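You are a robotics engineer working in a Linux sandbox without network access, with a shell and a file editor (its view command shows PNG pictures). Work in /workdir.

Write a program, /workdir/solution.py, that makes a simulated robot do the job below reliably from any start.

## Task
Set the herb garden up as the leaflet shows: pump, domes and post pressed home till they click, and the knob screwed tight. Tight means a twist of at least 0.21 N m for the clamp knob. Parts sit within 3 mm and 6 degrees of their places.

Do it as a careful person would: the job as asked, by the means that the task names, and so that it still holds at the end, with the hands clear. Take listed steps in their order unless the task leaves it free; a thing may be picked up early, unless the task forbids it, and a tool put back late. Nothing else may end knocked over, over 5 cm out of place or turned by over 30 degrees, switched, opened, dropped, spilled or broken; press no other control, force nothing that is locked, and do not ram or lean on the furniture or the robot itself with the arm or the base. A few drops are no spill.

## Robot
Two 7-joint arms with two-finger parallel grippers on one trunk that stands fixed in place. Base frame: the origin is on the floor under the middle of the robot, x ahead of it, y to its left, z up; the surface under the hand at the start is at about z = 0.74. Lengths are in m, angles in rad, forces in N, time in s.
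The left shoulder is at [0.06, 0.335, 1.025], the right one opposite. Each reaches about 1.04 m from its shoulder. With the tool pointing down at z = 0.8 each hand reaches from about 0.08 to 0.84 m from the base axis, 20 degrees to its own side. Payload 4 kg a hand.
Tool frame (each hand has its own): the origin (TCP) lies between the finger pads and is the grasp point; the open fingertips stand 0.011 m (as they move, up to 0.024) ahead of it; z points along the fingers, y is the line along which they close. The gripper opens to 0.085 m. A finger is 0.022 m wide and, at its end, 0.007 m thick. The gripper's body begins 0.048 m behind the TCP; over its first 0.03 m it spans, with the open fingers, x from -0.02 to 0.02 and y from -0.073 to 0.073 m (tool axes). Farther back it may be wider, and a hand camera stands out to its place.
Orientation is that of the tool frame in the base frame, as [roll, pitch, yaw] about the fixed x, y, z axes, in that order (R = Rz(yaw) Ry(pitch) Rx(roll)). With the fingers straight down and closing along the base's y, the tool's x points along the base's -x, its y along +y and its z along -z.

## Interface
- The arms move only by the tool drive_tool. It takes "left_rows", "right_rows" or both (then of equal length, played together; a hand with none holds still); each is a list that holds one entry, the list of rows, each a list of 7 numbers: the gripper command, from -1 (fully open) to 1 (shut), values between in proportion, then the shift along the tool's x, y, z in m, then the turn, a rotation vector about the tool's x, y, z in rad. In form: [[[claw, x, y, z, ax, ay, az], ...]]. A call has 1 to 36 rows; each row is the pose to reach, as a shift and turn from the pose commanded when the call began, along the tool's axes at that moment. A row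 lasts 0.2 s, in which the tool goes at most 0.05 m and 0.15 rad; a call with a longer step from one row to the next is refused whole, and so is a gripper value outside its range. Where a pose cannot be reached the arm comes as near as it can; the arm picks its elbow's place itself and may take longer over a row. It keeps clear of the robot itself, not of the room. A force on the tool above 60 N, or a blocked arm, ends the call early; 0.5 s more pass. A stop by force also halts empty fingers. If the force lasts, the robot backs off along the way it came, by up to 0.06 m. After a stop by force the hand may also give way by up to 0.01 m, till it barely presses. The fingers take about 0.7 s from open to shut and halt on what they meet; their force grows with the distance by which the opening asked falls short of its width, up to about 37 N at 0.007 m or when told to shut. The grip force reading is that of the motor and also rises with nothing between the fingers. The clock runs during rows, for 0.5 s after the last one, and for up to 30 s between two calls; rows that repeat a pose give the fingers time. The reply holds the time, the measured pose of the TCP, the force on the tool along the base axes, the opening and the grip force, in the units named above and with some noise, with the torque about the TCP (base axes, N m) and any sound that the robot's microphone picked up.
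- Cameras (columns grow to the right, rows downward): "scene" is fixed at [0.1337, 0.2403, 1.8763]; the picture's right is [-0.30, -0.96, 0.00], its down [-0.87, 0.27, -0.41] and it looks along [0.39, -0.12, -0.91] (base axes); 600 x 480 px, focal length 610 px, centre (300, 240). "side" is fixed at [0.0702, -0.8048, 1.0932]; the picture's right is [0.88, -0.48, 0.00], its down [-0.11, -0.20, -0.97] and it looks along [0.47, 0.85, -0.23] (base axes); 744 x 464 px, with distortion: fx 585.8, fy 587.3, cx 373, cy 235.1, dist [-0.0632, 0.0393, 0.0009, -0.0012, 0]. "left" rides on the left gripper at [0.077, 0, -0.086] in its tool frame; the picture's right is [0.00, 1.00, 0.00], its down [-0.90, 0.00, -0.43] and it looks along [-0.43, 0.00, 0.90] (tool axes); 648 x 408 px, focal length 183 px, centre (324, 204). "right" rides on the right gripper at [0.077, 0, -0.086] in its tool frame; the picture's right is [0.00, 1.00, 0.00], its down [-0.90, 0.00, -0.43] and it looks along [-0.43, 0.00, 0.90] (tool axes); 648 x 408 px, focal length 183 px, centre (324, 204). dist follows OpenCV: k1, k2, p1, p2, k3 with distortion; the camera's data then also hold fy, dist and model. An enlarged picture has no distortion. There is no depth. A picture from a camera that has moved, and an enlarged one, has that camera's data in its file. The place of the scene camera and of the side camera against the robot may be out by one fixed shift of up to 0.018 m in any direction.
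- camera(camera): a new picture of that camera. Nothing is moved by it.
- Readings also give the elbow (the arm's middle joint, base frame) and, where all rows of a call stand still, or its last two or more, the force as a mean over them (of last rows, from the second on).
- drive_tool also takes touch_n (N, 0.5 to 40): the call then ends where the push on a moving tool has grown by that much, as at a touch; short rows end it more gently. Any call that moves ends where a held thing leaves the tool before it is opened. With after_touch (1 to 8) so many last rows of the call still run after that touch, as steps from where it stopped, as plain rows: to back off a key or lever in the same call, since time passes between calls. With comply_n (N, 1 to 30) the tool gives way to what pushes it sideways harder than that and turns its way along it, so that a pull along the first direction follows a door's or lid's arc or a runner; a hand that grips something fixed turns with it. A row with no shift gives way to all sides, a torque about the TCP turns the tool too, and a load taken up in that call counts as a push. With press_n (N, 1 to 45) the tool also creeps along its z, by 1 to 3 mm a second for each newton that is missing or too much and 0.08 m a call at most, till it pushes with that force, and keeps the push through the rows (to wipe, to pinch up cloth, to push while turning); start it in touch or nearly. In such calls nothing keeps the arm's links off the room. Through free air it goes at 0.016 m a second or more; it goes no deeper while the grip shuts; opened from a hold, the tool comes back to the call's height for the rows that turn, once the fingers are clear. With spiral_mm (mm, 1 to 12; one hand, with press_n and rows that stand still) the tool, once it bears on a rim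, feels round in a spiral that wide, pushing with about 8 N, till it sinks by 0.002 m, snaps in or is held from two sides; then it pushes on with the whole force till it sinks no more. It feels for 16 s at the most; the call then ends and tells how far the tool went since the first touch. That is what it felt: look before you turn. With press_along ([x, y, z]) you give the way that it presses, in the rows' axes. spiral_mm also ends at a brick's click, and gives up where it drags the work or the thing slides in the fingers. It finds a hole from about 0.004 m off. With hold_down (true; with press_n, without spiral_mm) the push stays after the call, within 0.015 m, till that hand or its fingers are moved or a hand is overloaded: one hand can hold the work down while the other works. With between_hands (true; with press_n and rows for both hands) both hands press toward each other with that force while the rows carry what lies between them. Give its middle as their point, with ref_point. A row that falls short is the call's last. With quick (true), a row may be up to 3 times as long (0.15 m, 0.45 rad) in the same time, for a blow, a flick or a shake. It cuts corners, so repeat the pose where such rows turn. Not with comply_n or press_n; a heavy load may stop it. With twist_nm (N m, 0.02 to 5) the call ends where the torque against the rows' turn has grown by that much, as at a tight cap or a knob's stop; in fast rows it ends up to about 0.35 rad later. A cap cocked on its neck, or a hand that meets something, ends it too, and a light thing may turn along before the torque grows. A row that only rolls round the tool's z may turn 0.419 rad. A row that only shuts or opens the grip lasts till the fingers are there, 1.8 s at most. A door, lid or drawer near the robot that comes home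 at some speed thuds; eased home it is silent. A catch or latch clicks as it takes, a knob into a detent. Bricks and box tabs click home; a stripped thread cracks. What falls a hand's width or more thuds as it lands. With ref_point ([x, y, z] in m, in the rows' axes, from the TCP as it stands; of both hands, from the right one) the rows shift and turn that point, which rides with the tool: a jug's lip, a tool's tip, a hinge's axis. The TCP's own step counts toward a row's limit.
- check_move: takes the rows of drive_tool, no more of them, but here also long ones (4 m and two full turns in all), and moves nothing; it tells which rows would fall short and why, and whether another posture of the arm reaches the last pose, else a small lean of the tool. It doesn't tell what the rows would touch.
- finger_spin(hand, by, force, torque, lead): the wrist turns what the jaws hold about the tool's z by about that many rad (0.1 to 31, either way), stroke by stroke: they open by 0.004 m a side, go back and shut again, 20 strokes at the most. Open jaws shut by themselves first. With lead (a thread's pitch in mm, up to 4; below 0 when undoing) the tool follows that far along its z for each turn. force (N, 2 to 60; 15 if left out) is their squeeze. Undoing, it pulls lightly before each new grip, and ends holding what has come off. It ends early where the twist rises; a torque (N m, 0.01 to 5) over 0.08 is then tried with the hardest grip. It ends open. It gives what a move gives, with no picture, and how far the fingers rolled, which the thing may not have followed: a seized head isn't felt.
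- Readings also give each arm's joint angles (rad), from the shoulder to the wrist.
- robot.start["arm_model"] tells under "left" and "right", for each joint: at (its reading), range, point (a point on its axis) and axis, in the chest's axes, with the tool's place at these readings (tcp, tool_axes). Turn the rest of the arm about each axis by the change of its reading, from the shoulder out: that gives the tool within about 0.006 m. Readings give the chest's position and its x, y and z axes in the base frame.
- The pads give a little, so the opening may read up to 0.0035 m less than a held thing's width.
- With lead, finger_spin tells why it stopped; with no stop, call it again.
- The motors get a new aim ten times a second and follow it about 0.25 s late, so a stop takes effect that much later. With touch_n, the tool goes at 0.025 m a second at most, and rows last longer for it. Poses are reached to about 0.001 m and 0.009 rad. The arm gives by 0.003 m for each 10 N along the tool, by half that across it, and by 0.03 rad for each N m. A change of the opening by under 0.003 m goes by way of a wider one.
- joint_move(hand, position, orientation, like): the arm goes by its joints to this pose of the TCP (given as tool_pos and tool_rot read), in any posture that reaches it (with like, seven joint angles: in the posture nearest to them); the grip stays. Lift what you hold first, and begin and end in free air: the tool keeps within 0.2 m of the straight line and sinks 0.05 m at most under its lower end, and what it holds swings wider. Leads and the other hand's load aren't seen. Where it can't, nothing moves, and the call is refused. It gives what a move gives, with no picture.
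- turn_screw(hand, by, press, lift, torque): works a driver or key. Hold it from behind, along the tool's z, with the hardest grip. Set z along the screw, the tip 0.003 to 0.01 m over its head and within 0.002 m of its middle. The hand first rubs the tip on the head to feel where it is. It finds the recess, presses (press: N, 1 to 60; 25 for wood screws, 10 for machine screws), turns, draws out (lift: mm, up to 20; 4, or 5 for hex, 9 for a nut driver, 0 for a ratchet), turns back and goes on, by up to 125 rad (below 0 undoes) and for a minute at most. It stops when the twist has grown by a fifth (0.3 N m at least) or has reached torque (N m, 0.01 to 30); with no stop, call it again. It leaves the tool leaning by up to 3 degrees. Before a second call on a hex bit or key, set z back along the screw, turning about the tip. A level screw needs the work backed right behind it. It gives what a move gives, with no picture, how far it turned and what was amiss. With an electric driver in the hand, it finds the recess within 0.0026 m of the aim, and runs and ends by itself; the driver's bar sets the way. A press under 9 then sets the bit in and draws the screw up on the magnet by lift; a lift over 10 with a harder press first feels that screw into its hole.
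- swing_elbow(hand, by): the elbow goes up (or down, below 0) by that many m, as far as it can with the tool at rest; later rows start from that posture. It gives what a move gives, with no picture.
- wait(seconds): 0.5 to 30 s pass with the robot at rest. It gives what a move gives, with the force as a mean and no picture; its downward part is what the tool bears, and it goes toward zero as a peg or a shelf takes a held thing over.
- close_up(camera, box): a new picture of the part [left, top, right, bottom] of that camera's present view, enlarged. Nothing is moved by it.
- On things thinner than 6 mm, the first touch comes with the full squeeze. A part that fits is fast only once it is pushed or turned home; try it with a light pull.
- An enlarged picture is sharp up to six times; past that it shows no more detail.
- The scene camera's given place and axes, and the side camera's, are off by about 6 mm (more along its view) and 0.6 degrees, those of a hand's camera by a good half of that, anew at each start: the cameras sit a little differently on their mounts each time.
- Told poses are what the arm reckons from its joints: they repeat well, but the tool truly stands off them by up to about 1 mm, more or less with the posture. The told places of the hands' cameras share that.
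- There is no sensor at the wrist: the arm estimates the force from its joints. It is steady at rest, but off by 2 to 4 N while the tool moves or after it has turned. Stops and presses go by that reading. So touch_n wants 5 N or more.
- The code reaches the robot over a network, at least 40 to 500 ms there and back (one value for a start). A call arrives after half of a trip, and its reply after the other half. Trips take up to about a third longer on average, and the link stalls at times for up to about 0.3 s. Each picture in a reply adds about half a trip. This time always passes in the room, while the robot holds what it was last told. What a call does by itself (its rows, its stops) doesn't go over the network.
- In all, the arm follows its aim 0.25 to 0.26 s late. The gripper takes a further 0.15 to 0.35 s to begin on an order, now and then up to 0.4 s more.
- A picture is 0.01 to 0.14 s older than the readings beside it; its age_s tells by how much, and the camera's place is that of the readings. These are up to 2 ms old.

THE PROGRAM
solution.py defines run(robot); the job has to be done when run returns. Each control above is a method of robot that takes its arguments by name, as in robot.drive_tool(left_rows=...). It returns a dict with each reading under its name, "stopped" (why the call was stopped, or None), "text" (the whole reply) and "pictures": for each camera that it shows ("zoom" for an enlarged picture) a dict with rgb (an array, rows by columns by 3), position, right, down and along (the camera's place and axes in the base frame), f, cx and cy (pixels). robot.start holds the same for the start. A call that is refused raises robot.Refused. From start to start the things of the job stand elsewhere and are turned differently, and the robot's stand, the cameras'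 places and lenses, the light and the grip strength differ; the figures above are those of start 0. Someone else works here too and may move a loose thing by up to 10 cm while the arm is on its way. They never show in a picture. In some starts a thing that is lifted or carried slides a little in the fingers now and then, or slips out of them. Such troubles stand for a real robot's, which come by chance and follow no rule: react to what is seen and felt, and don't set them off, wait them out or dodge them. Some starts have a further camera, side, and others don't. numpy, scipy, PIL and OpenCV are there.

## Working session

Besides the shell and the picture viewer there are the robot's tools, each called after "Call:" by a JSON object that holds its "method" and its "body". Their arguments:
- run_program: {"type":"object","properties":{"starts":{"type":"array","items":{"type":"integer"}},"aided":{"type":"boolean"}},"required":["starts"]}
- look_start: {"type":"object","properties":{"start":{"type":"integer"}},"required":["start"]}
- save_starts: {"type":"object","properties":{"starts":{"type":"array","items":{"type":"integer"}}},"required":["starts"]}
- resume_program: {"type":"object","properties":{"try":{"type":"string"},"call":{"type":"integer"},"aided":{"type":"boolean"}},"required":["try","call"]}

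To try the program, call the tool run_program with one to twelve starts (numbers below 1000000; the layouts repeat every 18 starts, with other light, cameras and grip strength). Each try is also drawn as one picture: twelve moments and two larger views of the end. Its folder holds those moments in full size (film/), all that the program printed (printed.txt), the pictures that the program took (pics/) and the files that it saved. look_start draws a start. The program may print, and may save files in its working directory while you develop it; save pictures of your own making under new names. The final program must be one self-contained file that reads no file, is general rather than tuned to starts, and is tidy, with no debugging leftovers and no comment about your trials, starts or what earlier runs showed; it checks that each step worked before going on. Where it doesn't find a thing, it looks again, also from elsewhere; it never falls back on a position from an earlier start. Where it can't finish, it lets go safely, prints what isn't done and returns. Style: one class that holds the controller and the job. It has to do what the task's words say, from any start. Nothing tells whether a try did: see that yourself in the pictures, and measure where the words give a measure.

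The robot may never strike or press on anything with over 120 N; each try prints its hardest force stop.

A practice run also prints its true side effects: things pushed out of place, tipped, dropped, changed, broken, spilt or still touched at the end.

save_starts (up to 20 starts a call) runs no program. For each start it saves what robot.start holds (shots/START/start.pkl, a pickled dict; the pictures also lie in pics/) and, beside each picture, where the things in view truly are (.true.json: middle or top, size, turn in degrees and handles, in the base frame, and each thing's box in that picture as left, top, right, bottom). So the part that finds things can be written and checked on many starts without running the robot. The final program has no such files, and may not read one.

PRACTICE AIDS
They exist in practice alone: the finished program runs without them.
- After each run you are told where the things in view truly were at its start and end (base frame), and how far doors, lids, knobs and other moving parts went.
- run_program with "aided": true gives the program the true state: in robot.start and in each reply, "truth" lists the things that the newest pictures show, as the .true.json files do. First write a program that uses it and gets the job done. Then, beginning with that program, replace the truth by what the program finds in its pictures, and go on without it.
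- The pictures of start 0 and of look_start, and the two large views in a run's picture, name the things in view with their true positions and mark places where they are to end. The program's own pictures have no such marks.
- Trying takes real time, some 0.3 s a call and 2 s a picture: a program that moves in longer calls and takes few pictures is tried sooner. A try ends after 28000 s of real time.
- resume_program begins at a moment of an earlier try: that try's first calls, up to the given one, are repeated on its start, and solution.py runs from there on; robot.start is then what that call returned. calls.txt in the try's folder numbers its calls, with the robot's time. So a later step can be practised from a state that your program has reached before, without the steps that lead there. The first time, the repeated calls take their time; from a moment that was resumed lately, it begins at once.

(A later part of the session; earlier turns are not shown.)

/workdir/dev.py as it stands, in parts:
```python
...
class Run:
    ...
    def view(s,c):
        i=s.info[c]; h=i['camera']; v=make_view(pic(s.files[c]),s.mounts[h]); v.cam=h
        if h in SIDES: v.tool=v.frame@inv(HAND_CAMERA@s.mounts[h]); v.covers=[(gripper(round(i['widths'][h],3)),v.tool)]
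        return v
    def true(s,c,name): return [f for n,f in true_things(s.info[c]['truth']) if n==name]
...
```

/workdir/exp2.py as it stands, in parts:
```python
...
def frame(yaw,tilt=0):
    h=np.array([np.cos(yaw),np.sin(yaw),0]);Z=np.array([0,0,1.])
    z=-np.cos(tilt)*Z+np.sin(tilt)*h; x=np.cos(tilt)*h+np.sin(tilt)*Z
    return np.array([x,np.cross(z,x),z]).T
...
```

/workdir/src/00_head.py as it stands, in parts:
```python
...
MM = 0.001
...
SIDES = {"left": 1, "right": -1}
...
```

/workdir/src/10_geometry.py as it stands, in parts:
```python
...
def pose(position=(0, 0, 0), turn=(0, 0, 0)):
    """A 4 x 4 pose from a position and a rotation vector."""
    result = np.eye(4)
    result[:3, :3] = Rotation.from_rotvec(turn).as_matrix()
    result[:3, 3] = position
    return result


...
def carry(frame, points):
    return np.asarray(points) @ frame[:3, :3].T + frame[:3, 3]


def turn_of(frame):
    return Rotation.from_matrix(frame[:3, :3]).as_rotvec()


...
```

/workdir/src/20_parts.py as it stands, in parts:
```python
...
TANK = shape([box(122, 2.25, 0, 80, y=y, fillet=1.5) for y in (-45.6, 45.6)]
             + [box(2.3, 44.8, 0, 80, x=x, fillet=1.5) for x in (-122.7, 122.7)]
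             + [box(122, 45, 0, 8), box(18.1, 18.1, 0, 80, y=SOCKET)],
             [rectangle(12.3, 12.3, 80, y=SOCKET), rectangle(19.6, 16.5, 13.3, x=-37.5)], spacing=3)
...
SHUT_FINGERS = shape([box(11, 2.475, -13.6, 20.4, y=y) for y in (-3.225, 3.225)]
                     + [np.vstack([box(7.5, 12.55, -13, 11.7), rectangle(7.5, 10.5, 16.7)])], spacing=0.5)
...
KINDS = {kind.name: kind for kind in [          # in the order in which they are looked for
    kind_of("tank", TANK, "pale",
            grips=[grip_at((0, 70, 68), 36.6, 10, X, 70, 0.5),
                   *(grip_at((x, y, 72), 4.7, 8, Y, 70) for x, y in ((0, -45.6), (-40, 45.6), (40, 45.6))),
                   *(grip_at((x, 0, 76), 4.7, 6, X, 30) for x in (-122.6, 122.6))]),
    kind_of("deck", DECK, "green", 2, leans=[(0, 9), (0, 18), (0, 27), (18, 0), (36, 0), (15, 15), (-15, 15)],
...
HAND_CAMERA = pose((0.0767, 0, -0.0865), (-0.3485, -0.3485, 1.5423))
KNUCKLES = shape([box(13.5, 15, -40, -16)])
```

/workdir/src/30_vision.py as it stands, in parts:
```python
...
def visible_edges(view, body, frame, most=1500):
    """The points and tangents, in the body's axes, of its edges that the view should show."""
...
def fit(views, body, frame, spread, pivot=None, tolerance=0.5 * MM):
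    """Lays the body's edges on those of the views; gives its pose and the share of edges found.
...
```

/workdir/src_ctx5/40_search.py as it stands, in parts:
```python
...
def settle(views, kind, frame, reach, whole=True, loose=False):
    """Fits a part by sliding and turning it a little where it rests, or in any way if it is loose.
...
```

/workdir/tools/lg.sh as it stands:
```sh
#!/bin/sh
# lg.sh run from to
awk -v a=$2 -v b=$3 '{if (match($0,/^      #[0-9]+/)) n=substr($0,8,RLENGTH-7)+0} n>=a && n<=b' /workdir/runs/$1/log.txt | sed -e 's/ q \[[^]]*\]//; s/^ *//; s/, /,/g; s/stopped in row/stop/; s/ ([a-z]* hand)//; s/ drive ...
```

View /workdir/runs/026_start28/film.png

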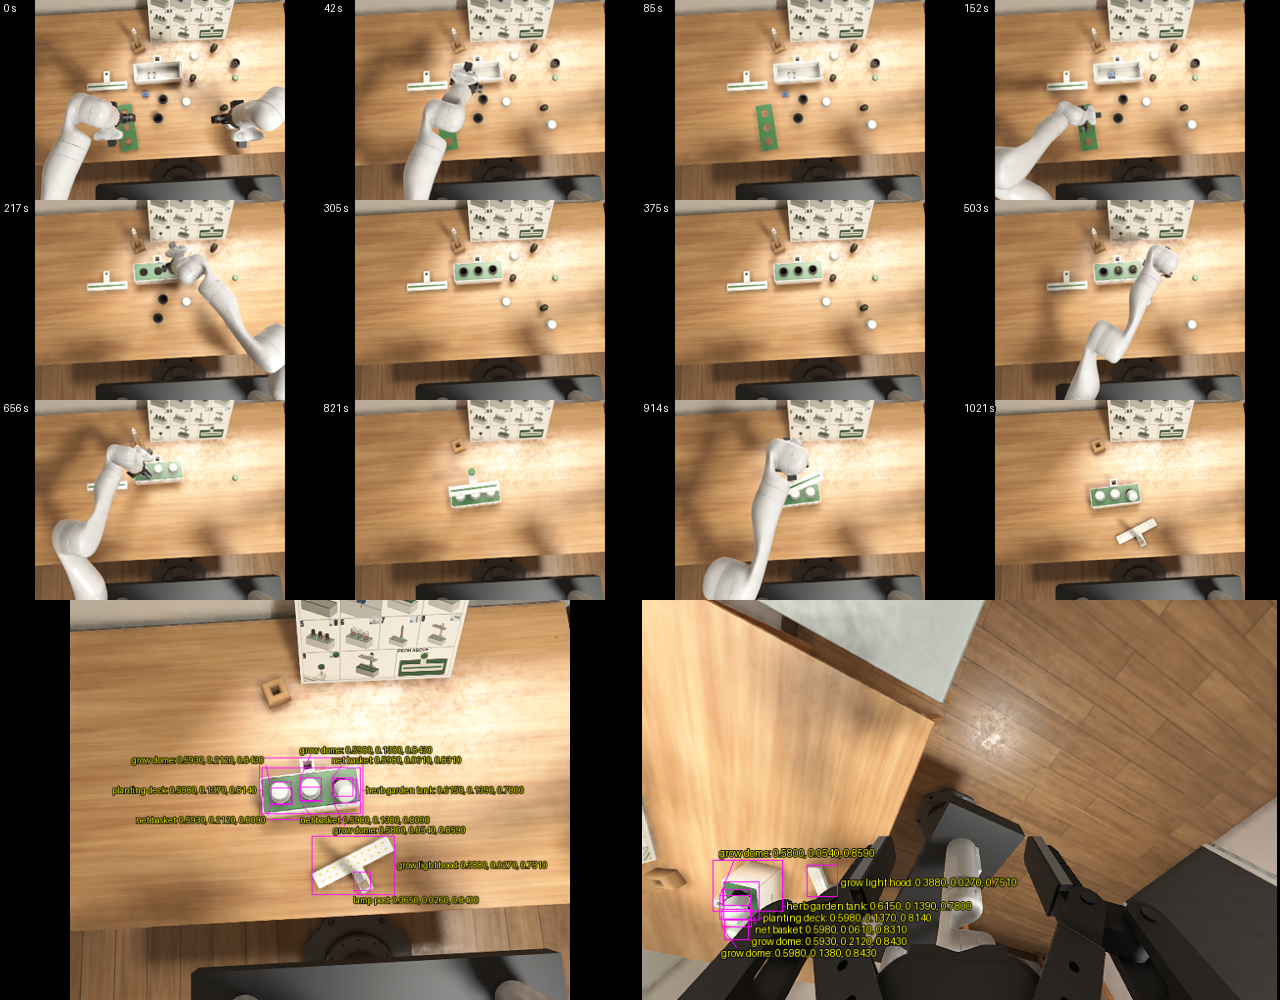

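```bash
cd /workdir && grep MOUNT runs/026_*/log.txt | cut -c10-100 | paste - - - | cut -c1-220; sh tools/lg.sh 026_start28 338 410 210 | grep -v "settle \(dome\|plug\|pack\)"
```

```text
start19/log.txt:  MOUNT (1.4 -3.0 7.5|0.4 0.1 -0.2) err 0.46	start19/log.txt:  MOUNT (-0.9 -0.3 2.3|0.1 -0.2 0.3) err 0.27	start19/log.txt:  MOUNT (6.3 7.0 -2.1|-0.4 0.0 0.6) err 0.11
start24/log.txt:  MOUNT (-4.8 -0.3 5.7|-0.3 -0.1 0.2) err 0.42	start24/log.txt:  MOUNT (-0.4 -2.9 4.5|-0.4 -0.0 0.1) err 0.53	start24/log.txt:  MOUNT (10.4 -25.3 -23.4|-1.2 -0.4 0.2) err 0.92
start25/log.txt:  MOUNT (0.4 -1.5 2.9|0.1 0.0 -0.4) err 0.32	start25/log.txt:  MOUNT (1.8 -1.8 -4.8|-0.1 -0.0 -0.1) err 0.45	start25/log.txt:  MOUNT (-7.7 -1.0 2.4|-0.1 -0.5 0.5) err 0.12
start26/log.txt:  MOUNT (2.2 -0.2 -4.5|-0.2 0.1 0.0) err 0.60	start26/log.txt:  MOUNT (1.5 0.5 3.8|0.1 -0.0 0.2) err 0.44	start26/log.txt:  MOUNT (0.6 11.7 12.1|-0.4 -0.0 0.3) err 0.09
start27/log.txt:  MOUNT (-2.2 1.2 2.2|0.3 0.2 0.0) err 0.44	start27/log.txt:  MOUNT (0.6 -71.0 -214.3|-3.5 -0.1 -3.2) err 156.60	start27/log.txt:  MOUNT (-2.1 1.1 1.8|0.3 0.1 0.0) err 0.46
start27/log.txt:  MOUNT (0.7 -2.3 2.5|0.0 -0.2 -0.0) err 0.31	start27/log.txt:  MOUNT (-7.5 -1.3 14.5|-0.2 -0.1 0.2) err 0.13	start28/log.txt:  MOUNT (-0.1 -1.5 -0.5|-0.0 0.2 0.1) err 0.55
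start28/log.txt:  MOUNT (0.7 -2.8 4.1|0.2 -0.5 -0.2) err 0.35	start28/log.txt:  MOUNT (1.6 11.9 4.4|-0.4 -0.8 0.2) err 0.28	start29/log.txt:  MOUNT (-2.0 2.9 1.9|-0.9 -0.3 -0.0) err 1.01
start29/log.txt:  MOUNT (-0.6 -0.6 -2.5|0.1 0.3 -0.3) err 0.42	start29/log.txt:  MOUNT (6.6 -6.4 -1.6|0.2 0.2 0.3) err 0.08	start30/log.txt:  MOUNT (6.0 -3.4 -1.0|0.3 0.0 -0.2) err 0.51
start30/log.txt:  MOUNT (-2.9 1.1 -3.5|-0.2 0.3 -0.3) err 0.56	start30/log.txt:  MOUNT (2.9 -7.5 9.6|0.4 -0.1 -0.1) err 0.10	
#338 t778.1 r 3 12 [0.6749,-0.2931,0.7685] F [1.1,0.9,-0.3] w 0.0484
#339 t779.5 r 1  [0.6753,-0.293,0.7689] F [1.4,-1.1,-1.6] w 0.0301
#340 t780.5 r 2  [0.6753,-0.293,0.7689] F [1.2,-1.1,-1.5] w 0.0301
TAKE True w 30.1
#341 t782.3 r 6  [0.6751,-0.2926,0.844] F [0.1,-0.2,-2.8] w 0.0301
#342 t788.2 r 24  [0.631,0.1283,1.0309] F [2.3,-0.9,-0.9] w 0.0301
load knob pic 343 0.77/0.78 (-0.4 0.2 0.7|-0.1 -0.1 -0.0)  ERR(0.8 0.1 1.0 tilt0)
settle tank pic 343 0.68 col 1.00 0.53 (0.1 0.2 0.0|0.0 0.0 0.1)  ERR(1.2 0.5 -0.0 y0.6 tilt0)
fit post pic 343 0.76 (-0.3 -0.0 0.0|0.0 0.0 -0.0)  ERR(1.0 0.2 -0.9 y-0.4 tilt0)
#344 t789.6 r 2  [0.6491,0.1379,1.0308] F [-1.4,-0.8,-1.4] w 0.0301
#345 t791.1 r 4 8 [0.6479,0.1371,1.0202] F [-0.2,-0.1,0.0] w 0.0301
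#346 t793.2 r 12 7 [0.6475,0.1372,1.0145] F [-0.9,0.1,0.2] w 0.0301 stop 8: TOUCH
#347 t808.8 r 2 SPIRAL [0.6565,0.1393,1.0102] F [5.7,-4.7,8.7] w 0.0301 the right tool went since the first touch: [0.0094,0.002,0.0]
PUSH knob True click False off (5.8 -7.1 1.2|-0.8 -0.5 -1.3) #347 t809
#348 t810.5 r 1  [0.6566,0.1392,1.0103] F [-0.2,-0.5,0.1] w 0.04
#349 t811.5 r 2  [0.6567,0.1392,1.0102] F [-0.3,-0.4,0.2] w 0.04
#350 t812.7 r 3  [0.6513,0.1436,1.0414] F [0.0,0.5,-0.5] w 0.04
fit knob pic 351 0.28 (2.4 0.8 5.9|-1.4 2.6 0.1)  ERR(-8.5 1.2 5.9 tilt0)
Setback: the knob does not sit as it should
#352 t820.7 r 36  [0.2394,-0.6064,1.1035] F [3.8,-0.5,0.0] w 0.04
#353 t821.9 r 3  [0.2001,-0.5994,1.0995] F [2.4,-2.3,1.4] w 0.04
TRUTH {'knob': 1} ('knob',[0.663,0.143,0.991],0,0.981)
settle tank pic 358 0.72 col 1.00 1.00 (0.9 9.7 -0.0|0.0 0.0 2.8)  ERR(0.8 0.8 -0.0 y0.4 tilt0)
search knob x1 pic 358 0.52[923.4 -114.9 811.7|y-102.0 l90.0] ERR(258.3 -267.7 -179.3 tilt0) 0.47[920.3 -219.0 797.0|y-108.9 l90.0] ERR(254.1 -371.4 -194.0 tilt0) 0.44[921.1 -116.3 794.4|y-98.6 l90.0] ERR(256.6
#359 t829.9 r 23  [0.6398,-0.2614,1.0484] F [3.1,-1.2,2.9] w 0.0849
#361 t834.1 r 17  [0.6223,-0.1935,1.0494] F [1.1,0.2,-0.1] w 0.0849
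#363 t838.2 r 17  [0.6055,-0.1258,1.0475] F [3.9,-1.1,2.2] w 0.0849
search knob x3 pic 364 0.32[921.8 -209.8 781.1|y160.0 l90.0] ERR(249.4 -349.4 -209.9 tilt0) 2.2s
#365 t845.8 r 23  [0.6443,-0.3311,1.0508] F [3.0,-0.5,1.6] w 0.0849
#367 t849.9 r 17  [0.6355,-0.2618,1.0507] F [-0.6,0.4,-0.7] w 0.0849
#369 t854.1 r 17  [0.6265,-0.1921,1.0499] F [3.5,-3.1,0.8] w 0.0849
search knob x3 pic 370 0.29[917.1 -143.8 790.2|y-91.1 l90.0] ERR(253.9 -296.8 -200.8 tilt0) 2.0s
#371 t861.7 r 24  [0.2006,-0.6003,1.1014] F [4.1,-1.7,0.0] w 0.0849
#372 t866.5 l 21  [0.5806,0.2377,1.0508] F [0.1,0.2,0.3] w 0.0853
#374 t870.7 l 17  [0.5591,0.1719,1.0503] F [0.5,1.3,0.9] w 0.0853
#376 t874.8 l 17  [0.5368,0.1054,1.0505] F [0.1,-0.3,-1.8] w 0.0853
settle tank pic 377 0.85 col 1.00 0.97 (0.3 -0.3 0.0|0.0 0.0 -0.4)  ERR(0.6 0.3 -0.0 y0.0 tilt0)
search knob x3 pic 377 0.94[663.9 142.6 981.4|y-86.0 l0.8] ERR(0.8 -0.4 0.4 tilt0) 3.2s
PLAN knob [663.9 142.6 981.4|y-86.0 l0.8] left grip [ 0.  0. 11.] head -11>4 tilt 12>11 to [663.4 142.7 981.0|y-71.0 l0.0] cost 0.2 0.2s #377
#378 t882.1 l 15  [0.6598,0.1425,1.0843] F [-0.7,-0.3,-0.2] w 0.0484
settle knob pic 379 0.67 col 0.98 1.00 (0.2 0.0 -0.0|0.0 -0.0 -0.0)  ERR(0.8 -0.6 0.4 tilt0)
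#380 t883.1 l 1  [0.6597,0.1434,1.0746] F [0.0,-0.9,0.5] w 0.0484
#381 t886.3 l 13 12 [0.6602,0.1428,1.0137] F [0.3,0.5,0.7] w 0.0484
#382 t887.5 l 3 12 [0.6601,0.1427,1.0098] F [0.2,0.4,0.4] w 0.0484
#383 t889.2 l 1  [0.6601,0.1432,1.0099] F [0.1,1.2,0.0] w 0.0304
#384 t890.2 l 2  [0.6601,0.1431,1.0099] F [0.1,1.5,-0.2] w 0.0304
TAKE True w 30.4
#385 t892.0 l 6  [0.6604,0.1427,1.0841] F [-1.1,1.0,-2.1] w 0.0304 heard: pop
#386 t894.1 l 6  [0.641,0.1427,1.0439] F [-2.2,2.5,14.6] w 0.0304
load knob pic 387 0.78/0.78 (-0.3 -0.6 0.5|-0.9 0.2 -0.0)  ERR(0.2 0.1 0.6 tilt1)
settle tank pic 387 0.60 col 1.00 0.93 (0.0 0.7 -0.0|0.0 0.0 -0.1)  ERR(1.3 0.3 -0.0 y-0.1 tilt0)
fit post pic 387 0.52 (0.8 -1.1 0.0|0.0 0.0 0.0)  ERR(21.1 -1.3 -35.9 y-15.1 tilt1)
#388 t895.7 l 2  [0.6619,0.1417,1.0425] F [-0.3,1.9,28.3] w 0.0304
#389 t897.2 l 8 8 [0.6632,0.1406,1.0418] F [0.4,0.3,0.2] w 0.0307 stop 5: TOUCH
#390 t914.4 l 2 SPIRAL [0.6632,0.141,1.0414] F [1.1,-0.8,5.6] w 0.0304 the left tool went since the first touch: [0.0001,0.0004,-0.0003]
PUSH knob False click False off (1.7 3.8 33.1|1.8 -0.9 0.5) #390 t914
#391 t915.2 l 1  [0.6623,0.1412,1.0412] F [2.5,-0.7,18.0] w 0.0304
#392 t916.7 l 3  [0.6411,0.1407,1.0415] F [2.1,0.4,29.7] w 0.0304
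load knob pic 393 0.76/0.77 (-0.0 -0.3 2.0|-0.1 -0.0 0.0)  ERR(0.3 -0.2 -0.1 tilt0)
settle tank pic 393 0.59 col 1.00 0.90 (0.3 0.1 0.0|0.0 0.0 0.0)  ERR(1.4 0.1 -0.0 y-0.1 tilt0)
fit post pic 393 0.40 (2.0 -0.2 -0.0|0.0 0.0 -0.0)  ERR(20.2 -0.6 -34.9 y-17.1 tilt0)
#394 t918.1 l 2  [0.6608,0.1409,1.0345] F [1.3,0.1,38.2] w 0.0304
#395 t919.6 l 6 8 [0.6626,0.1398,1.0347] F [-1.2,-0.1,1.5] w 0.0304 stop 4: TOUCH
#396 t936.6 l 2 SPIRAL [0.6634,0.1398,1.0346] F [-0.8,-0.6,5.0] w 0.0304 the left tool went since the first touch: [0.0007,0.0,-0.0001]
PUSH knob False click False off (1.1 1.8 28.1|-0.1 -0.3 -1.1) #396 t937
#397 t937.4 l 1  [0.6619,0.1397,1.0344] F [0.4,-0.5,12.0] w 0.0304
#398 t938.9 l 3  [0.6423,0.1411,1.0348] F [2.1,-1.5,17.9] w 0.0301
load knob pic 399 0.62/0.77 (0.1 0.3 7.0|-0.4 0.2 0.0)  ERR(0.2 0.5 0.4 tilt1)
settle tank pic 399 0.62 col 1.00 0.87 (-0.1 0.1 0.0|0.0 0.0 0.0)  ERR(1.5 0.2 -0.0 y-0.0 tilt0)
fit post pic 399 0.36 (-0.9 0.9 0.0|0.0 0.0 -0.0)  ERR(18.1 2.5 -35.9 y-19.0 tilt1)
#400 t940.4 l 2  [0.6612,0.1421,1.034] F [-2.3,-1.5,34.4] w 0.0301
#401 t941.8 l 8 8 [0.6628,0.1422,1.0342] F [0.8,0.3,2.0] w 0.0301 stop 4: TOUCH
#402 t958.8 l 2 SPIRAL [0.6639,0.1421,1.0343] F [0.3,0.3,5.6] w 0.0301 the left tool went since the first touch: [0.0013,0.0,-0.0001]
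PUSH knob False click False off (2.0 1.5 34.8|-0.4 -0.6 -1.0) #402 t959
#403 t959.6 l 1  [0.6637,0.1417,1.0342] F [0.7,0.7,20.3] w 0.0301
#404 t961.1 l 3  [0.6437,0.142,1.0344] F [2.8,-0.4,34.8] w 0.0301
load knob pic 405 0.74/0.75 (0.1 0.1 0.1|-0.1 0.1 0.0)  ERR(0.8 0.1 0.5 tilt2)
settle tank pic 405 0.63 col 1.00 0.80 (-0.0 -0.2 -0.0|0.0 0.0 -0.0)  ERR(1.3 0.3 -0.0 y-0.0 tilt0)
fit post pic 405 0.39 (0.7 -1.6 -0.0|0.0 0.0 -0.0)  ERR(11.6 -0.3 -35.9 y-20.0 tilt2)
#406 t963.3 l 2  [0.6594,0.1414,1.0344] F [0.6,1.1,2.2] w 0.0301 stops so far: 1 stop 2: the arm was blocked (hand on something outside)
#407 t964.1 l 1  [0.6595,0.1417,1.0342] F [-1.0,2.4,18.2] w 0.0301 stops so far: 1
#408 t965.5 l 8 8 [0.6603,0.1407,1.0344] F [-0.3,-0.5,0.0] w 0.0301 stops so far: 1 stop 4: TOUCH
#409 t982.7 l 2 SPIRAL [0.6597,0.1421,1.0344] F [0.3,-0.9,5.3] w 0.0301 the left tool went since the first touch: [0.0006,0.0003,0.0001] stops so far: 1
PUSH knob False click False off (-0.4 0.9 35.1|0.3 -0.2 1.1) #409 t983
#410 t983.5 l 1  [0.6611,0.1413,1.0342] F [1.0,0.2,20.3] w 0.0301 stops so far: 1
Setback: the knob does not go onto its seat
Setback: there is no place to set the knob down
Setback: there is no place to set the knob down
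Setback: there is no place to set the knob down
Setback: there is no place to set the knob down
Setback: there is no place to set the knob down
Setback: there is no place to set the knob down
Setback: there is no place to set the knob down
Setback: there is no place to set the knob down
Setback: there is no place to set the knob down
Setback: there is no place to set the knob down
Setback: there is no place to set the knob down
Setback: there is no place to set the knob down
Setback: there is no place to set the knob down
Setback: there is no place to set the knob down
Setback: there is no place to set the knob down
Setback: there is no place to set the knob down
Setback: there is no place to set the knob down
```

```bash
cd /workdir && grep -B9 "TAKE False" runs/026_start28/log.txt | grep -v "^      #" | cut -c1-150 | awk '{ if ($1=="settle" && $5>0.5 && $2!="packed") next; print }' | head -50; echo; for r in runs/02[56]_*; do grep -B1 -A1 SPIRAL $r/log.txt | sed -E 's/ q \[[^]]*\]//; s/ +/ /g; s/stopped in row//; s/\((left|right) hand\)//; s/the (left|right) tool went since the first touch//; s/ w [0-9.]+//' | grep -v "^--" | paste - - - | sed "s/^/${r#runs/}/" | sed -E 's/#[0-9]+ t[0-9.]+ . drive//g; s/, /,/g; s/0\././g' | cut -c1-260; done | head -24
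```

```text
   fit basket pic 124 0.89 (-1.0 0.1 0.6|0.2 0.2 0.0)  ERR(-0.3 0.6 0.6 tilt0)
  PLAN plug [519.6 -210.1 740.0|y-0.0 l0.0] left grip [ 0.  0. 53.] head -45>-29 tilt 12>12 to [723.3 40.5 788.0|y16.0 l0.0] cost 1.7 0.8s #124
   settle knob pic 126 0.17 col 0.15 1.00 (-0.0 0.1 0.0|0.0 0.0 0.0)  ERR(0.4 0.2 0.0 tilt0)
   search knob x1 pic 126 0.1s
  TAKE False w 51.2
--
   search knob x1 pic 133 0.78[682.3 -296.9 740.0|y-0.0 l0.0] ERR(1.3 0.1 0.0 tilt0) 0.7s
  PLAN plug [519.6 -210.1 740.0|y-0.0 l0.0] left grip [ 0.  0. 53.] head -45>-29 tilt 12>12 to [724.5 42.3 788.0|y16.2 l0.0] cost 1.7 0.8s #133
   settle knob pic 136 0.16 col 0.14 1.00 (-1.1 -0.5 0.0|0.0 0.0 0.0)  ERR(0.1 -0.4 0.0 tilt0)
   search knob x1 pic 136 0.1s
  TAKE False w 51.2
--
   search knob x1 pic 143 0.77[682.2 -296.9 740.0|y-0.0 l0.0] ERR(1.2 0.1 0.0 tilt0) 0.6s
  PLAN plug [519.6 -210.1 740.0|y-0.0 l0.0] left grip [ 0.  0. 53.] head -45>-29 tilt 12>12 to [724.6 42.4 788.0|y16.2 l0.0] cost 1.7 0.7s #143
   settle knob pic 146 0.14 col 0.13 1.00 (0.3 -0.8 0.0|0.0 0.0 0.0)  ERR(1.5 -0.8 0.0 tilt0)
   search knob x1 pic 146 0.1s
  TAKE False w 51.2
--
   search knob x1 pic 153 0.77[682.2 -296.9 740.0|y-0.0 l0.0] ERR(1.2 0.1 0.0 tilt0) 0.7s
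  PLAN plug [519.6 -210.1 740.0|y-0.0 l0.0] left grip [ 0.  0. 53.] head -45>-29 tilt 12>12 to [724.6 42.4 788.0|y16.2 l0.0] cost 1.7 1.0s #153
   settle knob pic 156 0.14 col 0.13 1.00 (0.0 -0.6 0.0|0.0 0.0 0.0)  ERR(1.2 -0.5 0.0 tilt0)
   search knob x1 pic 156 0.2s
  TAKE False w 50.8
--
   search knob x1 pic 163 0.78[682.2 -296.9 740.0|y-0.0 l0.0] ERR(1.2 0.1 0.0 tilt0) 0.6s
  PLAN plug [519.6 -210.1 740.0|y-0.0 l0.0] left grip [ 0.  0. 53.] head -45>-29 tilt 12>12 to [724.4 42.4 788.0|y16.2 l0.0] cost 1.7 0.7s #163
   settle knob pic 166 0.19 col 0.17 1.00 (-2.0 -1.3 0.0|0.0 0.0 0.0)  ERR(-0.8 -1.2 0.0 tilt0)
   search knob x1 pic 166 0.1s
  TAKE False w 51.2
--
  PLAN dome [815.6 -85.1 740.0|y-0.0 l0.0] right grip [ 0.  0. 17.] head 15>46 tilt 25>25 to [723.0 116.0 823.0|y31.1 l0.0] cost 0.8 0.1s #245
   settle dome pic 249 0.00 col 0.00 1.00 (13.2 -4.7 0.0|0.0 0.0 0.0)  ERR(-13.3 53.2 -2.4 tilt0)
   search dome x1 pic 249 0.82[840.6 -139.3 740.0|y-0.0 l0.0] ERR(-1.4 3.7 -2.4 tilt0) 0.2s
  TAKE False w 68.5
  PLAN dome [840.6 -139.3 740.0|y-0.0 l0.0] right grip [ 0.  0. 17.] head 15>46 tilt 25>25 to [721.8 117.0 823.0|y31.5 l0.0] cost 0.8 0.1s #249
   settle dome pic 251 0.00 col 0.00 1.00 (-7.8 13.9 0.0|0.0 0.0 0.0)  ERR(-20.1 39.6 -2.4 tilt0)
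   search dome x1 pic 251 0.81[854.1 -165.2 740.0|y-0.0 l0.0] ERR(1.1 -0.2 -2.4 tilt0) 0.2s
  TAKE False w 68.5

025_start14  12 7 [.6025,.0357,1.0147] F [-.9,-1.4,.0]  9 : TOUCH	  2 SPIRAL [.6013,.0371,1.0084] F [-1.4,.8,8.5] : [-.0008,.0019,-.0009]	 PUSH knob True click False off (-2.0 1.2 -.5|1.2 -.7 .3) #304 t755
025_start5  12 7 [.7169,.1799,.7864] F [-1.2,-.1,-1.0]  9 : TOUCH	  2 SPIRAL [.714,.1801,.7829] F [-2.1,.8,.9] : [-.0031,.0002,.0003]  2 : it sank and bears again,or is held from two sides	  6 14 [.7139,.1801,.7813] F [.5,1.0,1.5] heard: snap  6 : TOUCH
026_start19  12 7 [.6896,.0614,.7867] F [.6,-.5,.5]  9 : TOUCH	  2 SPIRAL [.6886,.0619,.7811] F [1.7,-1.2,1.2] : [-.0013,.0007,-.0055] heard: snap  2 : it sank and bears again,or is held from two sides	 PUSH pump True click True off (.0 .3 .3|-.2 .0 .0) #58 t1
026_start19  12 7 [.6176,.1156,1.0141] F [-1.0,-.5,-.4]  9 : TOUCH	  2 SPIRAL [.6112,.1163,1.009] F [-1.9,1.6,-.7] : [-.0058,.0009,-.0002]  2 : it sank and bears again,or is held from two sides	 PUSH knob True click False off (-5.4 -2.2 .7|.9 -.5 -.1) #348 t78
026_start24  12 7 [.6484,.149,.785] F [.1,-1.0,.2]  8 : TOUCH	  2 SPIRAL [.6477,.1488,.7794] F [1.3,-1.7,-.2] : [-.0009,-.0002,-.0056] heard: snap  2 : it sank and bears again,or is held from two sides	 PUSH pump True click True off (-.1 .4 .9|-.0 .2 .0) #46 t
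026_start24  28 7 [.648,.1117,.8635] F [-.1,-1.6,1.3]  26 : TOUCH	  2 SPIRAL [.6484,.1113,.8631] F [1.5,-.5,8.7] : [.0003,-.0002,-.0002]	 PUSH plug False click False off (.4 -1.1 4.0|-.2 -.2 -.5) #177 t422
026_start25  12 7 [.623,.2084,.7863] F [1.6,1.5,-.1]  9 : TOUCH	  2 SPIRAL [.6223,.2078,.7804] F [2.2,.3,-.9] : [-.0011,-.0005,-.0056] heard: snap  2 : it sank and bears again,or is held from two sides	 PUSH pump True click True off (.1 -.4 -1.1|-.1 -.1 -.0) #
026_start28  12 7 [.7188,.154,.789] F [-1.0,.4,.4]  9 : TOUCH	  2 SPIRAL [.7179,.1542,.7835] F [-.5,.5,.8] : [-.0014,.0006,-.0056] heard: snap  2 : it sank and bears again,or is held from two sides	 PUSH pump True click True off (-.2 .9 .6|.4 .1 -.0) #46 t136
026_start28  12 7 [.6475,.1372,1.0145] F [-.9,.1,.2]  8 : TOUCH	  2 SPIRAL [.6565,.1393,1.0102] F [5.7,-4.7,8.7] : [.0094,.002,.0]	 PUSH knob True click False off (5.8 -7.1 1.2|-.8 -.5 -1.3) #347 t809
026_start28  8 8 [.6632,.1406,1.0418] F [.4,.3,.2]  5 : TOUCH	  2 SPIRAL [.6632,.141,1.0414] F [1.1,-.8,5.6] : [.0001,.0004,-.0003]	 PUSH knob False click False off (1.7 3.8 33.1|1.8 -.9 .5) #390 t914
026_start28  6 8 [.6626,.1398,1.0347] F [-1.2,-.1,1.5]  4 : TOUCH	  2 SPIRAL [.6634,.1398,1.0346] F [-.8,-.6,5.0] : [.0007,.0,-.0001]	 PUSH knob False click False off (1.1 1.8 28.1|-.1 -.3 -1.1) #396 t937
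026_start28  8 8 [.6628,.1422,1.0342] F [.8,.3,2.0]  4 : TOUCH	  2 SPIRAL [.6639,.1421,1.0343] F [.3,.3,5.6] : [.0013,.0,-.0001]	 PUSH knob False click False off (2.0 1.5 34.8|-.4 -.6 -1.0) #402 t959
026_start28  8 8 [.6603,.1407,1.0344] F [-.3,-.5,.0] stops so far: 1  4 : TOUCH	  2 SPIRAL [.6597,.1421,1.0344] F [.3,-.9,5.3] : [.0006,.0003,.0001] stops so far: 1	 PUSH knob False click False off (-.4 .9 35.1|.3 -.2 1.1) #409 t983
026_start29  12 7 [.722,.1848,.7875] F [-1.1,1.5,1.2]  7 : TOUCH	  2 SPIRAL [.7188,.1839,.7818] F [1.3,.3,.9] : [-.0035,-.0008,-.0058] heard: snap  2 : it sank and bears again,or is held from two sides	 PUSH pump True click True off (-.6 2.6 1.3|-.3 .3 .1) #58
026_start29  19 7 [.7335,.1465,.8557] F [.8,.2,.4]  13 : TOUCH	  2 SPIRAL [.7302,.1454,.848] F [8.7,-.3,4.5] : [-.0034,-.0011,-.0002]	 PUSH basket True click False off (-2.6 -1.9 1.6|-.1 -.9 -.8) #111 t270
```

```bash
cd /workdir && sh tools/lg.sh 026_start27 1 26 170 | grep -v "^#"; sh tools/lg.sh 026_start29 1 20 170 | grep -v "^#" | grep -v "fit shut"; sh tools/lg.sh 026_start30 76 122 170 | grep -v "^#\(8[89]\|9.\|10.\|11[01]\) "
```

```text
search leaflet x1 pic 11 0.67[867.2 201.8 753.0|y-89.2 l0.0] 1.0s
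search tank x1 pic 11 0.63[774.2 224.7 740.0|y94.6 l0.0] 1.8s
fit tank pic 11 0.79 (-1.1 7.5 16.0|-0.3 -0.0 -0.3)  ERR(-0.5 -10.4 15.9 y0.3 tilt0)
fit tank pic 11 0.79 (0.0 0.0 0.0|-0.0 -0.0 0.0)  ERR(-0.5 -10.4 15.9 y0.3 tilt0)
search tank x1 pic 13 0.76[767.9 233.2 740.0|y94.3 l0.0] 1.5s
fit tank pic 13 0.78 (0.2 0.7 0.9|0.5 0.1 -0.1)  ERR(0.4 0.1 1.0 y0.2 tilt0)
fit tank pic 13 0.65 (-0.0 0.1 0.2|0.1 0.0 -0.0)  ERR(0.3 0.2 1.2 y0.2 tilt0)
search tank x1 pic 15 0.79[765.3 232.7 740.0|y94.3 l0.0] 1.6s
fit tank pic 15 0.83 (0.1 0.6 0.6|0.5 -0.0 -0.0)  ERR(-2.0 -0.6 0.8 y0.3 tilt0)
fit tank pic 15 0.77 (-0.0 0.0 -0.0|0.0 0.0 -0.0)  ERR(-2.0 -0.6 0.7 y0.3 tilt0)
search tank x1 pic 17 0.78[765.9 233.5 740.0|y94.0 l0.0] 1.2s
fit tank pic 17 0.81 (-0.0 0.4 1.4|-0.1 -0.2 0.1)  ERR(-1.7 -0.0 1.4 y0.0 tilt0)
fit tank pic 17 0.70 (-0.1 -0.1 0.0|-0.1 -0.0 0.0)  ERR(-1.6 -0.1 1.4 y0.1 tilt0)
fit shut_fingers pic 18 0.74 (5.3 5.9 -2.5|0.1 0.0 0.4) 
fit shut_fingers pic 18 0.86 (5.2 5.9 1.6|0.1 -0.1 0.5) 
fit shut_fingers pic 18 0.86 (5.2 5.9 -4.4|0.1 -0.1 0.5) 
fit shut_fingers pic 18 0.48 (5.2 5.8 -1.1|0.2 0.1 0.5) 
fit shut_fingers pic 18 0.86 (5.2 -2.1 7.6|0.1 -0.1 0.4) 
fit shut_fingers pic 18 0.86 (5.2 -2.1 1.6|0.1 -0.1 0.4) 
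fit shut_fingers pic 18 0.86 (5.2 -2.1 -4.3|0.1 -0.1 0.4) 
fit shut_fingers pic 18 0.86 (5.2 -2.1 -10.3|0.1 -0.3 0.4) 
fit shut_fingers pic 18 0.86 (-2.8 5.9 7.6|0.1 -0.1 0.4) 
fit shut_fingers pic 18 0.86 (-2.8 5.9 1.7|0.1 -0.4 0.4) 
fit shut_fingers pic 18 0.48 (-2.8 5.8 4.9|0.2 -0.0 0.5) 
fit shut_fingers pic 18 0.48 (-2.8 5.8 -1.1|0.3 -0.0 0.5) 
fit shut_fingers pic 18 0.86 (-2.8 -2.1 7.7|0.1 -0.2 0.4) 
fit shut_fingers pic 18 0.86 (-2.8 -2.1 1.7|0.1 -0.4 0.4) 
fit shut_fingers pic 18 0.86 (-2.8 -2.1 -4.3|0.1 -0.4 0.4) 
fit shut_fingers pic 18 0.48 (-2.8 -2.2 -1.1|0.2 0.0 0.5) 
MOUNT (-2.2 1.2 2.2|0.3 0.2 0.0) err 0.44
search tank x1 pic 21 0.82[767.2 234.3 740.0|y94.3 l0.0] 1.2s
fit tank pic 21 0.83 (-1.2 0.9 1.4|0.2 0.1 -0.1)  ERR(-0.6 -0.2 1.4 y0.2 tilt0)
fit tank pic 21 0.71 (-0.2 0.0 0.1|-0.0 0.1 -0.0)  ERR(-0.7 -0.4 1.6 y0.2 tilt0)
search tank x1 pic 23 0.75[767.8 230.6 740.0|y94.1 l0.0] 1.3s
fit tank pic 23 0.77 (-1.0 0.9 1.7|-0.1 0.3 -0.1)  ERR(-0.3 -3.6 1.7 y-0.0 tilt0)
fit tank pic 23 0.66 (0.0 -0.0 -0.0|-0.0 0.0 0.0)  ERR(-0.3 -3.5 1.6 y-0.0 tilt0)
search tank x1 pic 25 0.67[772.8 234.9 740.0|y-85.9 l0.0] 1.3s
fit tank pic 25 0.71 (2.5 -4.0 4.2|0.1 -0.2 0.1)  ERR(38.1 1.5 4.3 y-179.8 tilt0)
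fit tank pic 25 0.51 (0.2 -0.1 0.1|0.0 -0.1 -0.1)  ERR(38.0 1.3 4.4 y-180.0 tilt0)
fit shut_fingers pic 26 0.71 (3.0 3.7 -5.3|0.0 -0.0 -0.3) 
fit shut_fingers pic 26 0.83 (2.9 3.8 -0.1|-0.1 -0.0 -0.4) 
fit shut_fingers pic 26 0.84 (2.9 3.8 -6.1|-0.1 -0.1 -0.4) 
fit shut_fingers pic 26 0.53 (2.8 3.8 -4.0|-0.2 -0.1 -0.6) 
fit shut_fingers pic 26 0.72 (3.0 -4.3 -4.4|-0.0 0.0 -0.2) 
fit shut_fingers pic 26 0.84 (2.9 -4.2 -0.1|-0.1 -0.0 -0.5) 
fit shut_fingers pic 26 0.51 (2.8 -4.2 2.0|-0.3 -0.1 -0.6) 
fit shut_fingers pic 26 0.53 (2.8 -4.2 -5.0|-0.2 -0.0 -0.6) 
fit shut_fingers pic 26 0.84 (-5.1 3.8 5.9|-0.1 -0.0 -0.5) 
fit shut_fingers pic 26 0.84 (-5.1 3.8 -0.1|-0.1 -0.1 -0.5) 
fit shut_fingers pic 26 0.53 (-5.2 3.8 1.4|-0.2 -0.1 -0.6) 
fit shut_fingers pic 26 0.44 (-5.3 3.8 0.3|-0.4 -0.2 -0.4) 
fit shut_fingers pic 26 0.84 (-5.1 -4.2 5.9|-0.1 -0.0 -0.4) 
fit shut_fingers pic 26 0.84 (-5.1 -4.3 -0.1|-0.1 -0.1 -0.4) 
fit shut_fingers pic 26 0.56 (-5.2 -4.2 0.3|-0.2 -0.2 -0.6) 
fit shut_fingers pic 26 0.41 (-5.2 -4.2 3.5|-0.4 0.0 -0.2) 
MOUNT (0.6 -71.0 -214.3|-3.5 -0.1 -3.2) err 156.60
Setback: the views of the right camera do not agree
search leaflet x1 pic 11 0.81[901.6 174.1 753.0|y-85.5 l0.0] 1.0s
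search tank x1 pic 11 0.82[755.4 141.6 740.0|y-78.5 l0.0] 1.6s
fit tank pic 11 0.83 (0.2 0.1 -2.4|0.0 0.0 -0.0)  ERR(14.3 -5.0 -2.4 y0.4 tilt0)
fit tank pic 11 0.82 (0.0 0.0 -0.0|0.0 -0.0 0.0)  ERR(14.3 -5.0 -2.5 y0.5 tilt0)
search tank x1 pic 13 0.81[749.4 152.3 740.0|y-79.1 l0.0] 1.7s
fit tank pic 13 0.83 (-0.4 0.4 0.6|0.5 0.2 0.1)  ERR(8.2 6.0 0.8 y0.0 tilt0)
fit tank pic 13 0.67 (0.1 0.1 -0.2|0.1 -0.0 0.0)  ERR(8.3 5.9 0.6 y0.0 tilt0)
search tank x1 pic 15 0.70[749.7 141.1 740.0|y-79.3 l0.0] 1.7s
fit tank pic 15 0.83 (0.7 -0.7 4.6|0.2 -0.3 0.1)  ERR(7.8 -6.2 4.7 y-0.1 tilt0)
fit tank pic 15 0.75 (0.1 0.0 -0.2|-0.0 -0.1 -0.0)  ERR(7.8 -6.2 4.5 y-0.2 tilt0)
search tank x1 pic 17 0.78[737.9 137.7 740.0|y-78.9 l0.0] 1.4s
fit tank pic 17 0.80 (-0.1 0.7 -1.8|0.0 -0.0 0.1)  ERR(-2.6 -8.5 -1.8 y0.1 tilt0)
fit tank pic 17 0.66 (0.2 -0.2 0.3|-0.0 -0.1 -0.0)  ERR(-2.7 -8.7 -1.5 y0.1 tilt0)
MOUNT (-2.0 2.9 1.9|-0.9 -0.3 -0.0) err 1.01
search tank x1 pic 21 0.86[741.8 149.0 740.0|y-79.4 l0.0] 1.1s
fit tank pic 21 0.87 (-0.4 0.1 -0.0|0.1 0.4 0.1)  ERR(0.7 2.5 0.0 y-0.3 tilt0)
fit tank pic 21 0.78 (0.1 0.0 0.0|0.0 -0.1 -0.0)  ERR(0.7 2.5 0.1 y-0.3 tilt0)
#76 t213.2 l 12 12 [0.5451,0.4237,0.7692] F [0.6,0.9,-1.0] w 0.0529
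#77 t214.7 l 3 12 [0.5454,0.4239,0.7647] F [0.1,2.0,-0.5] w 0.0529
#78 t216.8 l 1  [0.5453,0.4238,0.7646] F [-1.7,-0.1,-2.4] w 0.0347
#79 t218.0 l 2  [0.5452,0.4237,0.7647] F [-1.5,0.6,-0.1] w 0.0347
TAKE True w 34.7
#80 t220.0 l 6  [0.5455,0.4244,0.8397] F [-0.5,-0.4,-1.9] w 0.0347
#81 t224.5 l 15  [0.6712,0.1193,0.8634] F [-1.3,0.5,-1.3] w 0.0347
load deck pic 82 0.88/0.88 (0.4 -0.2 0.7|0.3 0.3 -0.0)  ERR(0.7 0.2 0.4 y-0.5 tilt1)
settle tank pic 82 0.78 col 1.00 0.43 (-0.8 0.3 0.0|0.0 0.0 0.1)  ERR(-0.1 -0.7 -0.0 y-0.2 tilt0)
#83 t227.0 l 2  [0.6871,0.1282,0.8645] F [-1.6,0.1,-0.3] w 0.0347
#84 t229.0 l 6 8 [0.688,0.1281,0.8479] F [-0.2,2.6,-1.8] w 0.0347
#85 t231.6 l 16 7 [0.6884,0.1273,0.8444] F [-1.6,0.3,0.8] w 0.0347 stop 9: TOUCH
#86 t233.0 l 3  [0.6861,0.1287,0.8468] F [0.5,0.1,-1.0] w 0.0347
#87 t235.0 l 15 7 [0.6857,0.1286,0.8443] F [-0.8,-1.6,0.2] w 0.0347 stop 6: TOUCH
#112 t278.7 l 3  [0.6851,0.13,0.8476] F [1.0,-1.2,0.4] w 0.0347
#113 t280.8 l 15 7 [0.6854,0.1301,0.8449] F [-0.3,-0.6,1.5] w 0.0347 stop 6: TOUCH
PUSH deck False click False off (2.6 1.6 13.0|0.0 0.1 -0.3) #113 t281
#114 t282.0 l 2  [0.6867,0.1274,0.8636] F [-1.3,-1.6,-1.8] w 0.0347
#115 t284.0 l 3  [0.667,0.1278,0.8638] F [0.6,-1.1,-1.1] w 0.0347
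load deck pic 116 0.88/0.88 (-0.0 0.0 0.1|0.0 0.2 0.0)  ERR(0.7 0.8 1.0 y-0.4 tilt0)
settle tank pic 116 0.76 col 1.00 0.47 (0.3 -0.3 0.0|0.0 0.0 -0.0)  ERR(0.2 -0.3 -0.0 y-0.2 tilt0)
#117 t286.2 l 2  [0.687,0.1282,0.8633] F [-1.5,-1.3,-0.3] w 0.0347
#118 t288.1 l 5 8 [0.6875,0.1283,0.8482] F [0.8,0.8,-0.7] w 0.0347
#119 t292.1 l 16 7 [0.6876,0.1275,0.8326] F [-1.6,3.2,1.2] w 0.0347 stop 16: TOUCH
PUSH deck True click False off (-0.5 0.1 0.7|0.1 0.1 -0.2) #119 t292
#120 t293.7 l 1  [0.6878,0.1276,0.8329] F [0.3,0.8,-1.0] w 0.0451
#121 t294.9 l 2  [0.6877,0.1276,0.8327] F [-0.1,0.3,-0.2] w 0.0451
#122 t296.3 l 3  [0.687,0.1278,0.8724] F [-1.7,2.1,-1.2] w 0.0451
fit deck pic 123 0.86 (-0.2 -0.3 0.9|0.3 -0.1 -0.4)  ERR(0.6 -0.3 0.9 y-0.5 tilt0)
PLAN basket [633.1 -358.4 740.0|y-0.0 l0.0] right grip [ 0.  0. 45.] head -30>22 tilt 12>12 to [701.1 16.3 784.0|y51.8 l0.0] cost 1.1 0.5s #123
```

```bash
cd /workdir && cat > tools/cal_cache.py <<'E'
import sys,re; sys.path.insert(0,'/workdir')
from dev import *
out=pickle.load(open('v/cal.pkl','rb')) if os.path.exists('v/cal.pkl') else {}
for r in sorted(sum([glob.glob(f'runs/{p}_*') for p in sys.argv[1:]],[])):
    L=open(r+'/log.txt').read()
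    if L.count('MOUNT')!=3: continue
    R=Run(r[5:]); old=dict(R.mounts); R.mounts=dict.fromkeys(old,np.eye(4))
    ev=[]; prev=''
    for l in L.split('\n'):
        l=l.strip()
        if l.startswith('#'): continue
        m=re.match(r'(fit|load) (basket|deck|knob) pic (\d+) .*ERR\((\S+) (\S+) (\S+)',l)
        if m and (prev.startswith('PUSH True') or m[1]=='load'): ev.append((m[1],m[2],int(m[3]),np.array([float(x) for x in m.groups()[3:]])))
        prev=l
    for h in SIDES:
        if (r,h) in out: continue
        cs=[c for c in sorted(R.info) if R.info[c]['camera']==h][:4]; S=[]
        T=R.true(cs[1],'tank')[0]
        for c in cs[:3]:
            v=R.view(c); d=norm(T[:3,3]-v.eye); f=settle([v],KINDS['tank'],T,15*MM)[0]; pv=pose(f[:3,3],turn_of(v.frame)); sp=np.array([.012,.012,.012,.015,.015,.015])
            f,_=fit([v],TANK,f,sp,pv,1.2*d/v.f); f,s=fit([v],TANK,f,sp/2,pv)
            S.append((v.frame,f,visible_edges(v,TANK,f,most=200)[0]))
        v=R.view(cs[3]); v.covers=[(KNUCKLES,v.tool)]
        f,s=fit([v],SHUT_FINGERS,v.frame@inv(old[h])@inv(v.frame)@v.tool,[2*MM]*3+[0.006]*3,tolerance=0.15*MM)
        E=[]
        for k,n,c,e in ev:
            if R.info[c]['camera']==h and norm(e)<8:
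                p=json.load(open(R.files[c][:-4]+'.json')); fr=np.eye(4); fr[:3,:3]=Rotation.from_matrix(np.array([p['right'],p['down'],p['along']]).T).as_matrix(); fr[:3,3]=p['position']
                tool=fr@inv(HAND_CAMERA); t=min([t for t in R.info[c]['truth'] if t['name'].endswith(n)],key=lambda t:norm((tool[:3,3]-t['centre'])[:2]))
                E.append((k,n,fr,np.array(t['centre']),e*MM))
        out[r,h]=dict(S=S,F=(v.frame,f,visible_edges(v,SHUT_FINGERS,f,most=200)[0]),tool=v.tool,T=T,old=old[h],E=E)
pickle.dump(out,open('v/cal.pkl','wb')); print(len(out))
E
python tools/cal_cache.py 025 026
cat > tools/cal_test.py <<'E'
import sys,re; sys.path.insert(0,'/workdir')
from dev import *
C=pickle.load(open('v/cal.pkl','rb'))
def bearings(camera, frame, points):
    points = carry(inv(camera) @ frame, points); return points / norm(points, axis=1, keepdims=True)
def solve(c,wz=0.02,wt=0.02,wf=1,dz=0,dx=0):
    def mis(x):
        m=pose(x[:3],x[3:6]); T=c['T']@pose(x[6:9],x[9:])
        e=[w*(bearings(v,s,p)-bearings(v@m,t,p)).ravel()/len(p)**.5 for (v,s,p),t,w in zip(c['S']+[c['F']],[T]*3+[c['tool']@pose((dx*MM,0,dz*MM))],(1,1,1,wf))]
        return np.concatenate(e+[x*np.r_[[.02]*8,wz,wt,wt,.02]])
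    r=least_squares(mis,np.zeros(12),x_scale=.01); return pose(r.x[:3],r.x[3:6]),r.x[8]/MM
def ev(c,m,kind):
    o=[]
    for k,n,fr,t,e in c['E']:
        if k==kind: o.append((carry(fr@m@inv(c['old'])@inv(fr),t+e)-t)@(fr@inv(HAND_CAMERA))[:3,:3]/MM)
    return np.mean(o,0) if o else np.full(3,np.nan)
np.set_printoptions(precision=2)
if __name__=='__main__':
  for kw in ({},dict(wz=3),dict(wz=10),dict(wz=10,wt=1),dict(wz=10,wt=1,wf=0.5),dict(wz=10,wt=1,wf=0.25),dict(wz=10,wt=1,wf=0.1),dict(dz=0.8),dict(wz=10,wt=1,wf=0.5,dz=.8),dict(wf=2)):
    M={k:solve(c,**kw) for k,c in C.items()}; print(kw,'tank z %.2f %.2f'%(np.mean([m[1] for m in M.values()]),np.std([m[1] for m in M.values()])))
    for kind in ('fit','load'):
        A=np.array([ev(C[k],M[k][0],kind) for k in C]); print('    ',kind,np.nanmean(A,0),np.nanstd(A,0),np.nanmax(abs(A),0))
E
python tools/cal_test.py
```

```text
28
{} tank z 0.51 0.61
     fit [nan nan nan] [nan nan nan] [nan nan nan]
     load [ 0.58  0.06 -0.74] [0.68 0.6  0.54] [2.95 1.66 1.74]
{'wz': 3} tank z 0.06 0.07
     fit [nan nan nan] [nan nan nan] [nan nan nan]
     load [ 0.48  0.06 -0.58] [0.64 0.6  0.5 ] [2.84 1.66 1.52]
{'wz': 10} tank z 0.01 0.01
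     fit [nan nan nan] [nan nan nan] [nan nan nan]
     load [ 0.47  0.06 -0.56] [0.64 0.6  0.5 ] [2.83 1.66 1.51]
{'wz': 10, 'wt': 1} tank z 0.01 0.01
     fit [nan nan nan] [nan nan nan] [nan nan nan]
     load [ 0.48  0.06 -0.56] [0.64 0.6  0.52] [2.83 1.66 1.6 ]
{'wz': 10, 'wt': 1, 'wf': 0.5} tank z 0.01 0.01
     fit [nan nan nan] [nan nan nan] [nan nan nan]
     load [ 0.43  0.06 -0.48] [0.62 0.6  0.54] [2.65 1.66 1.58]
{'wz': 10, 'wt': 1, 'wf': 0.25} tank z 0.01 0.01
     fit [nan nan nan] [nan nan nan] [nan nan nan]
     load [ 0.42  0.06 -0.46] [0.61 0.61 0.55] [2.5  1.66 1.54]
{'wz': 10, 'wt': 1, 'wf': 0.1} tank z 0.00 0.01
     fit [nan nan nan] [nan nan nan] [nan nan nan]
     load [ 0.44  0.07 -0.44] [0.66 0.63 0.54] [2.05 1.64 1.55]
{'dz': 0.8} tank z 0.25 0.61
     fit [nan nan nan] [nan nan nan] [nan nan nan]
     load [ 0.83  0.06 -0.34] [0.67 0.61 0.54] [3.18 1.67 1.36]
{'wz': 10, 'wt': 1, 'wf': 0.5, 'dz': 0.8} tank z 0.00 0.01
     fit [nan nan nan] [nan nan nan] [nan nan nan]
     load [ 0.8   0.06 -0.29] [0.62 0.6  0.54] [3.01 1.67 1.39]
{'wf': 2} tank z 0.53 0.62
     fit [nan nan nan] [nan nan nan] [nan nan nan]
     load [ 0.63  0.06 -0.8 ] [0.71 0.6  0.55] [3.13 1.66 1.8 ]/workdir/tools/cal_test.py:22: RuntimeWarning: Mean of empty slice
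  A=np.array([ev(C[k],M[k][0],kind) for k in C]); print('    ',kind,np.nanmean(A,0),np.nanstd(A,0),np.nanmax(abs(A),0))
numpy/lib/_nanfunctions_impl.py:2015: RuntimeWarning: Degrees of freedom <= 0 for slice.
  var = nanvar(a, axis=axis, dtype=dtype, out=out, ddof=ddof,
/workdir/tools/cal_test.py:22: RuntimeWarning: All-NaN slice encountered
  A=np.array([ev(C[k],M[k][0],kind) for k in C]); print('    ',kind,np.nanmean(A,0),np.nanstd(A,0),np.nanmax(abs(A),0))
```

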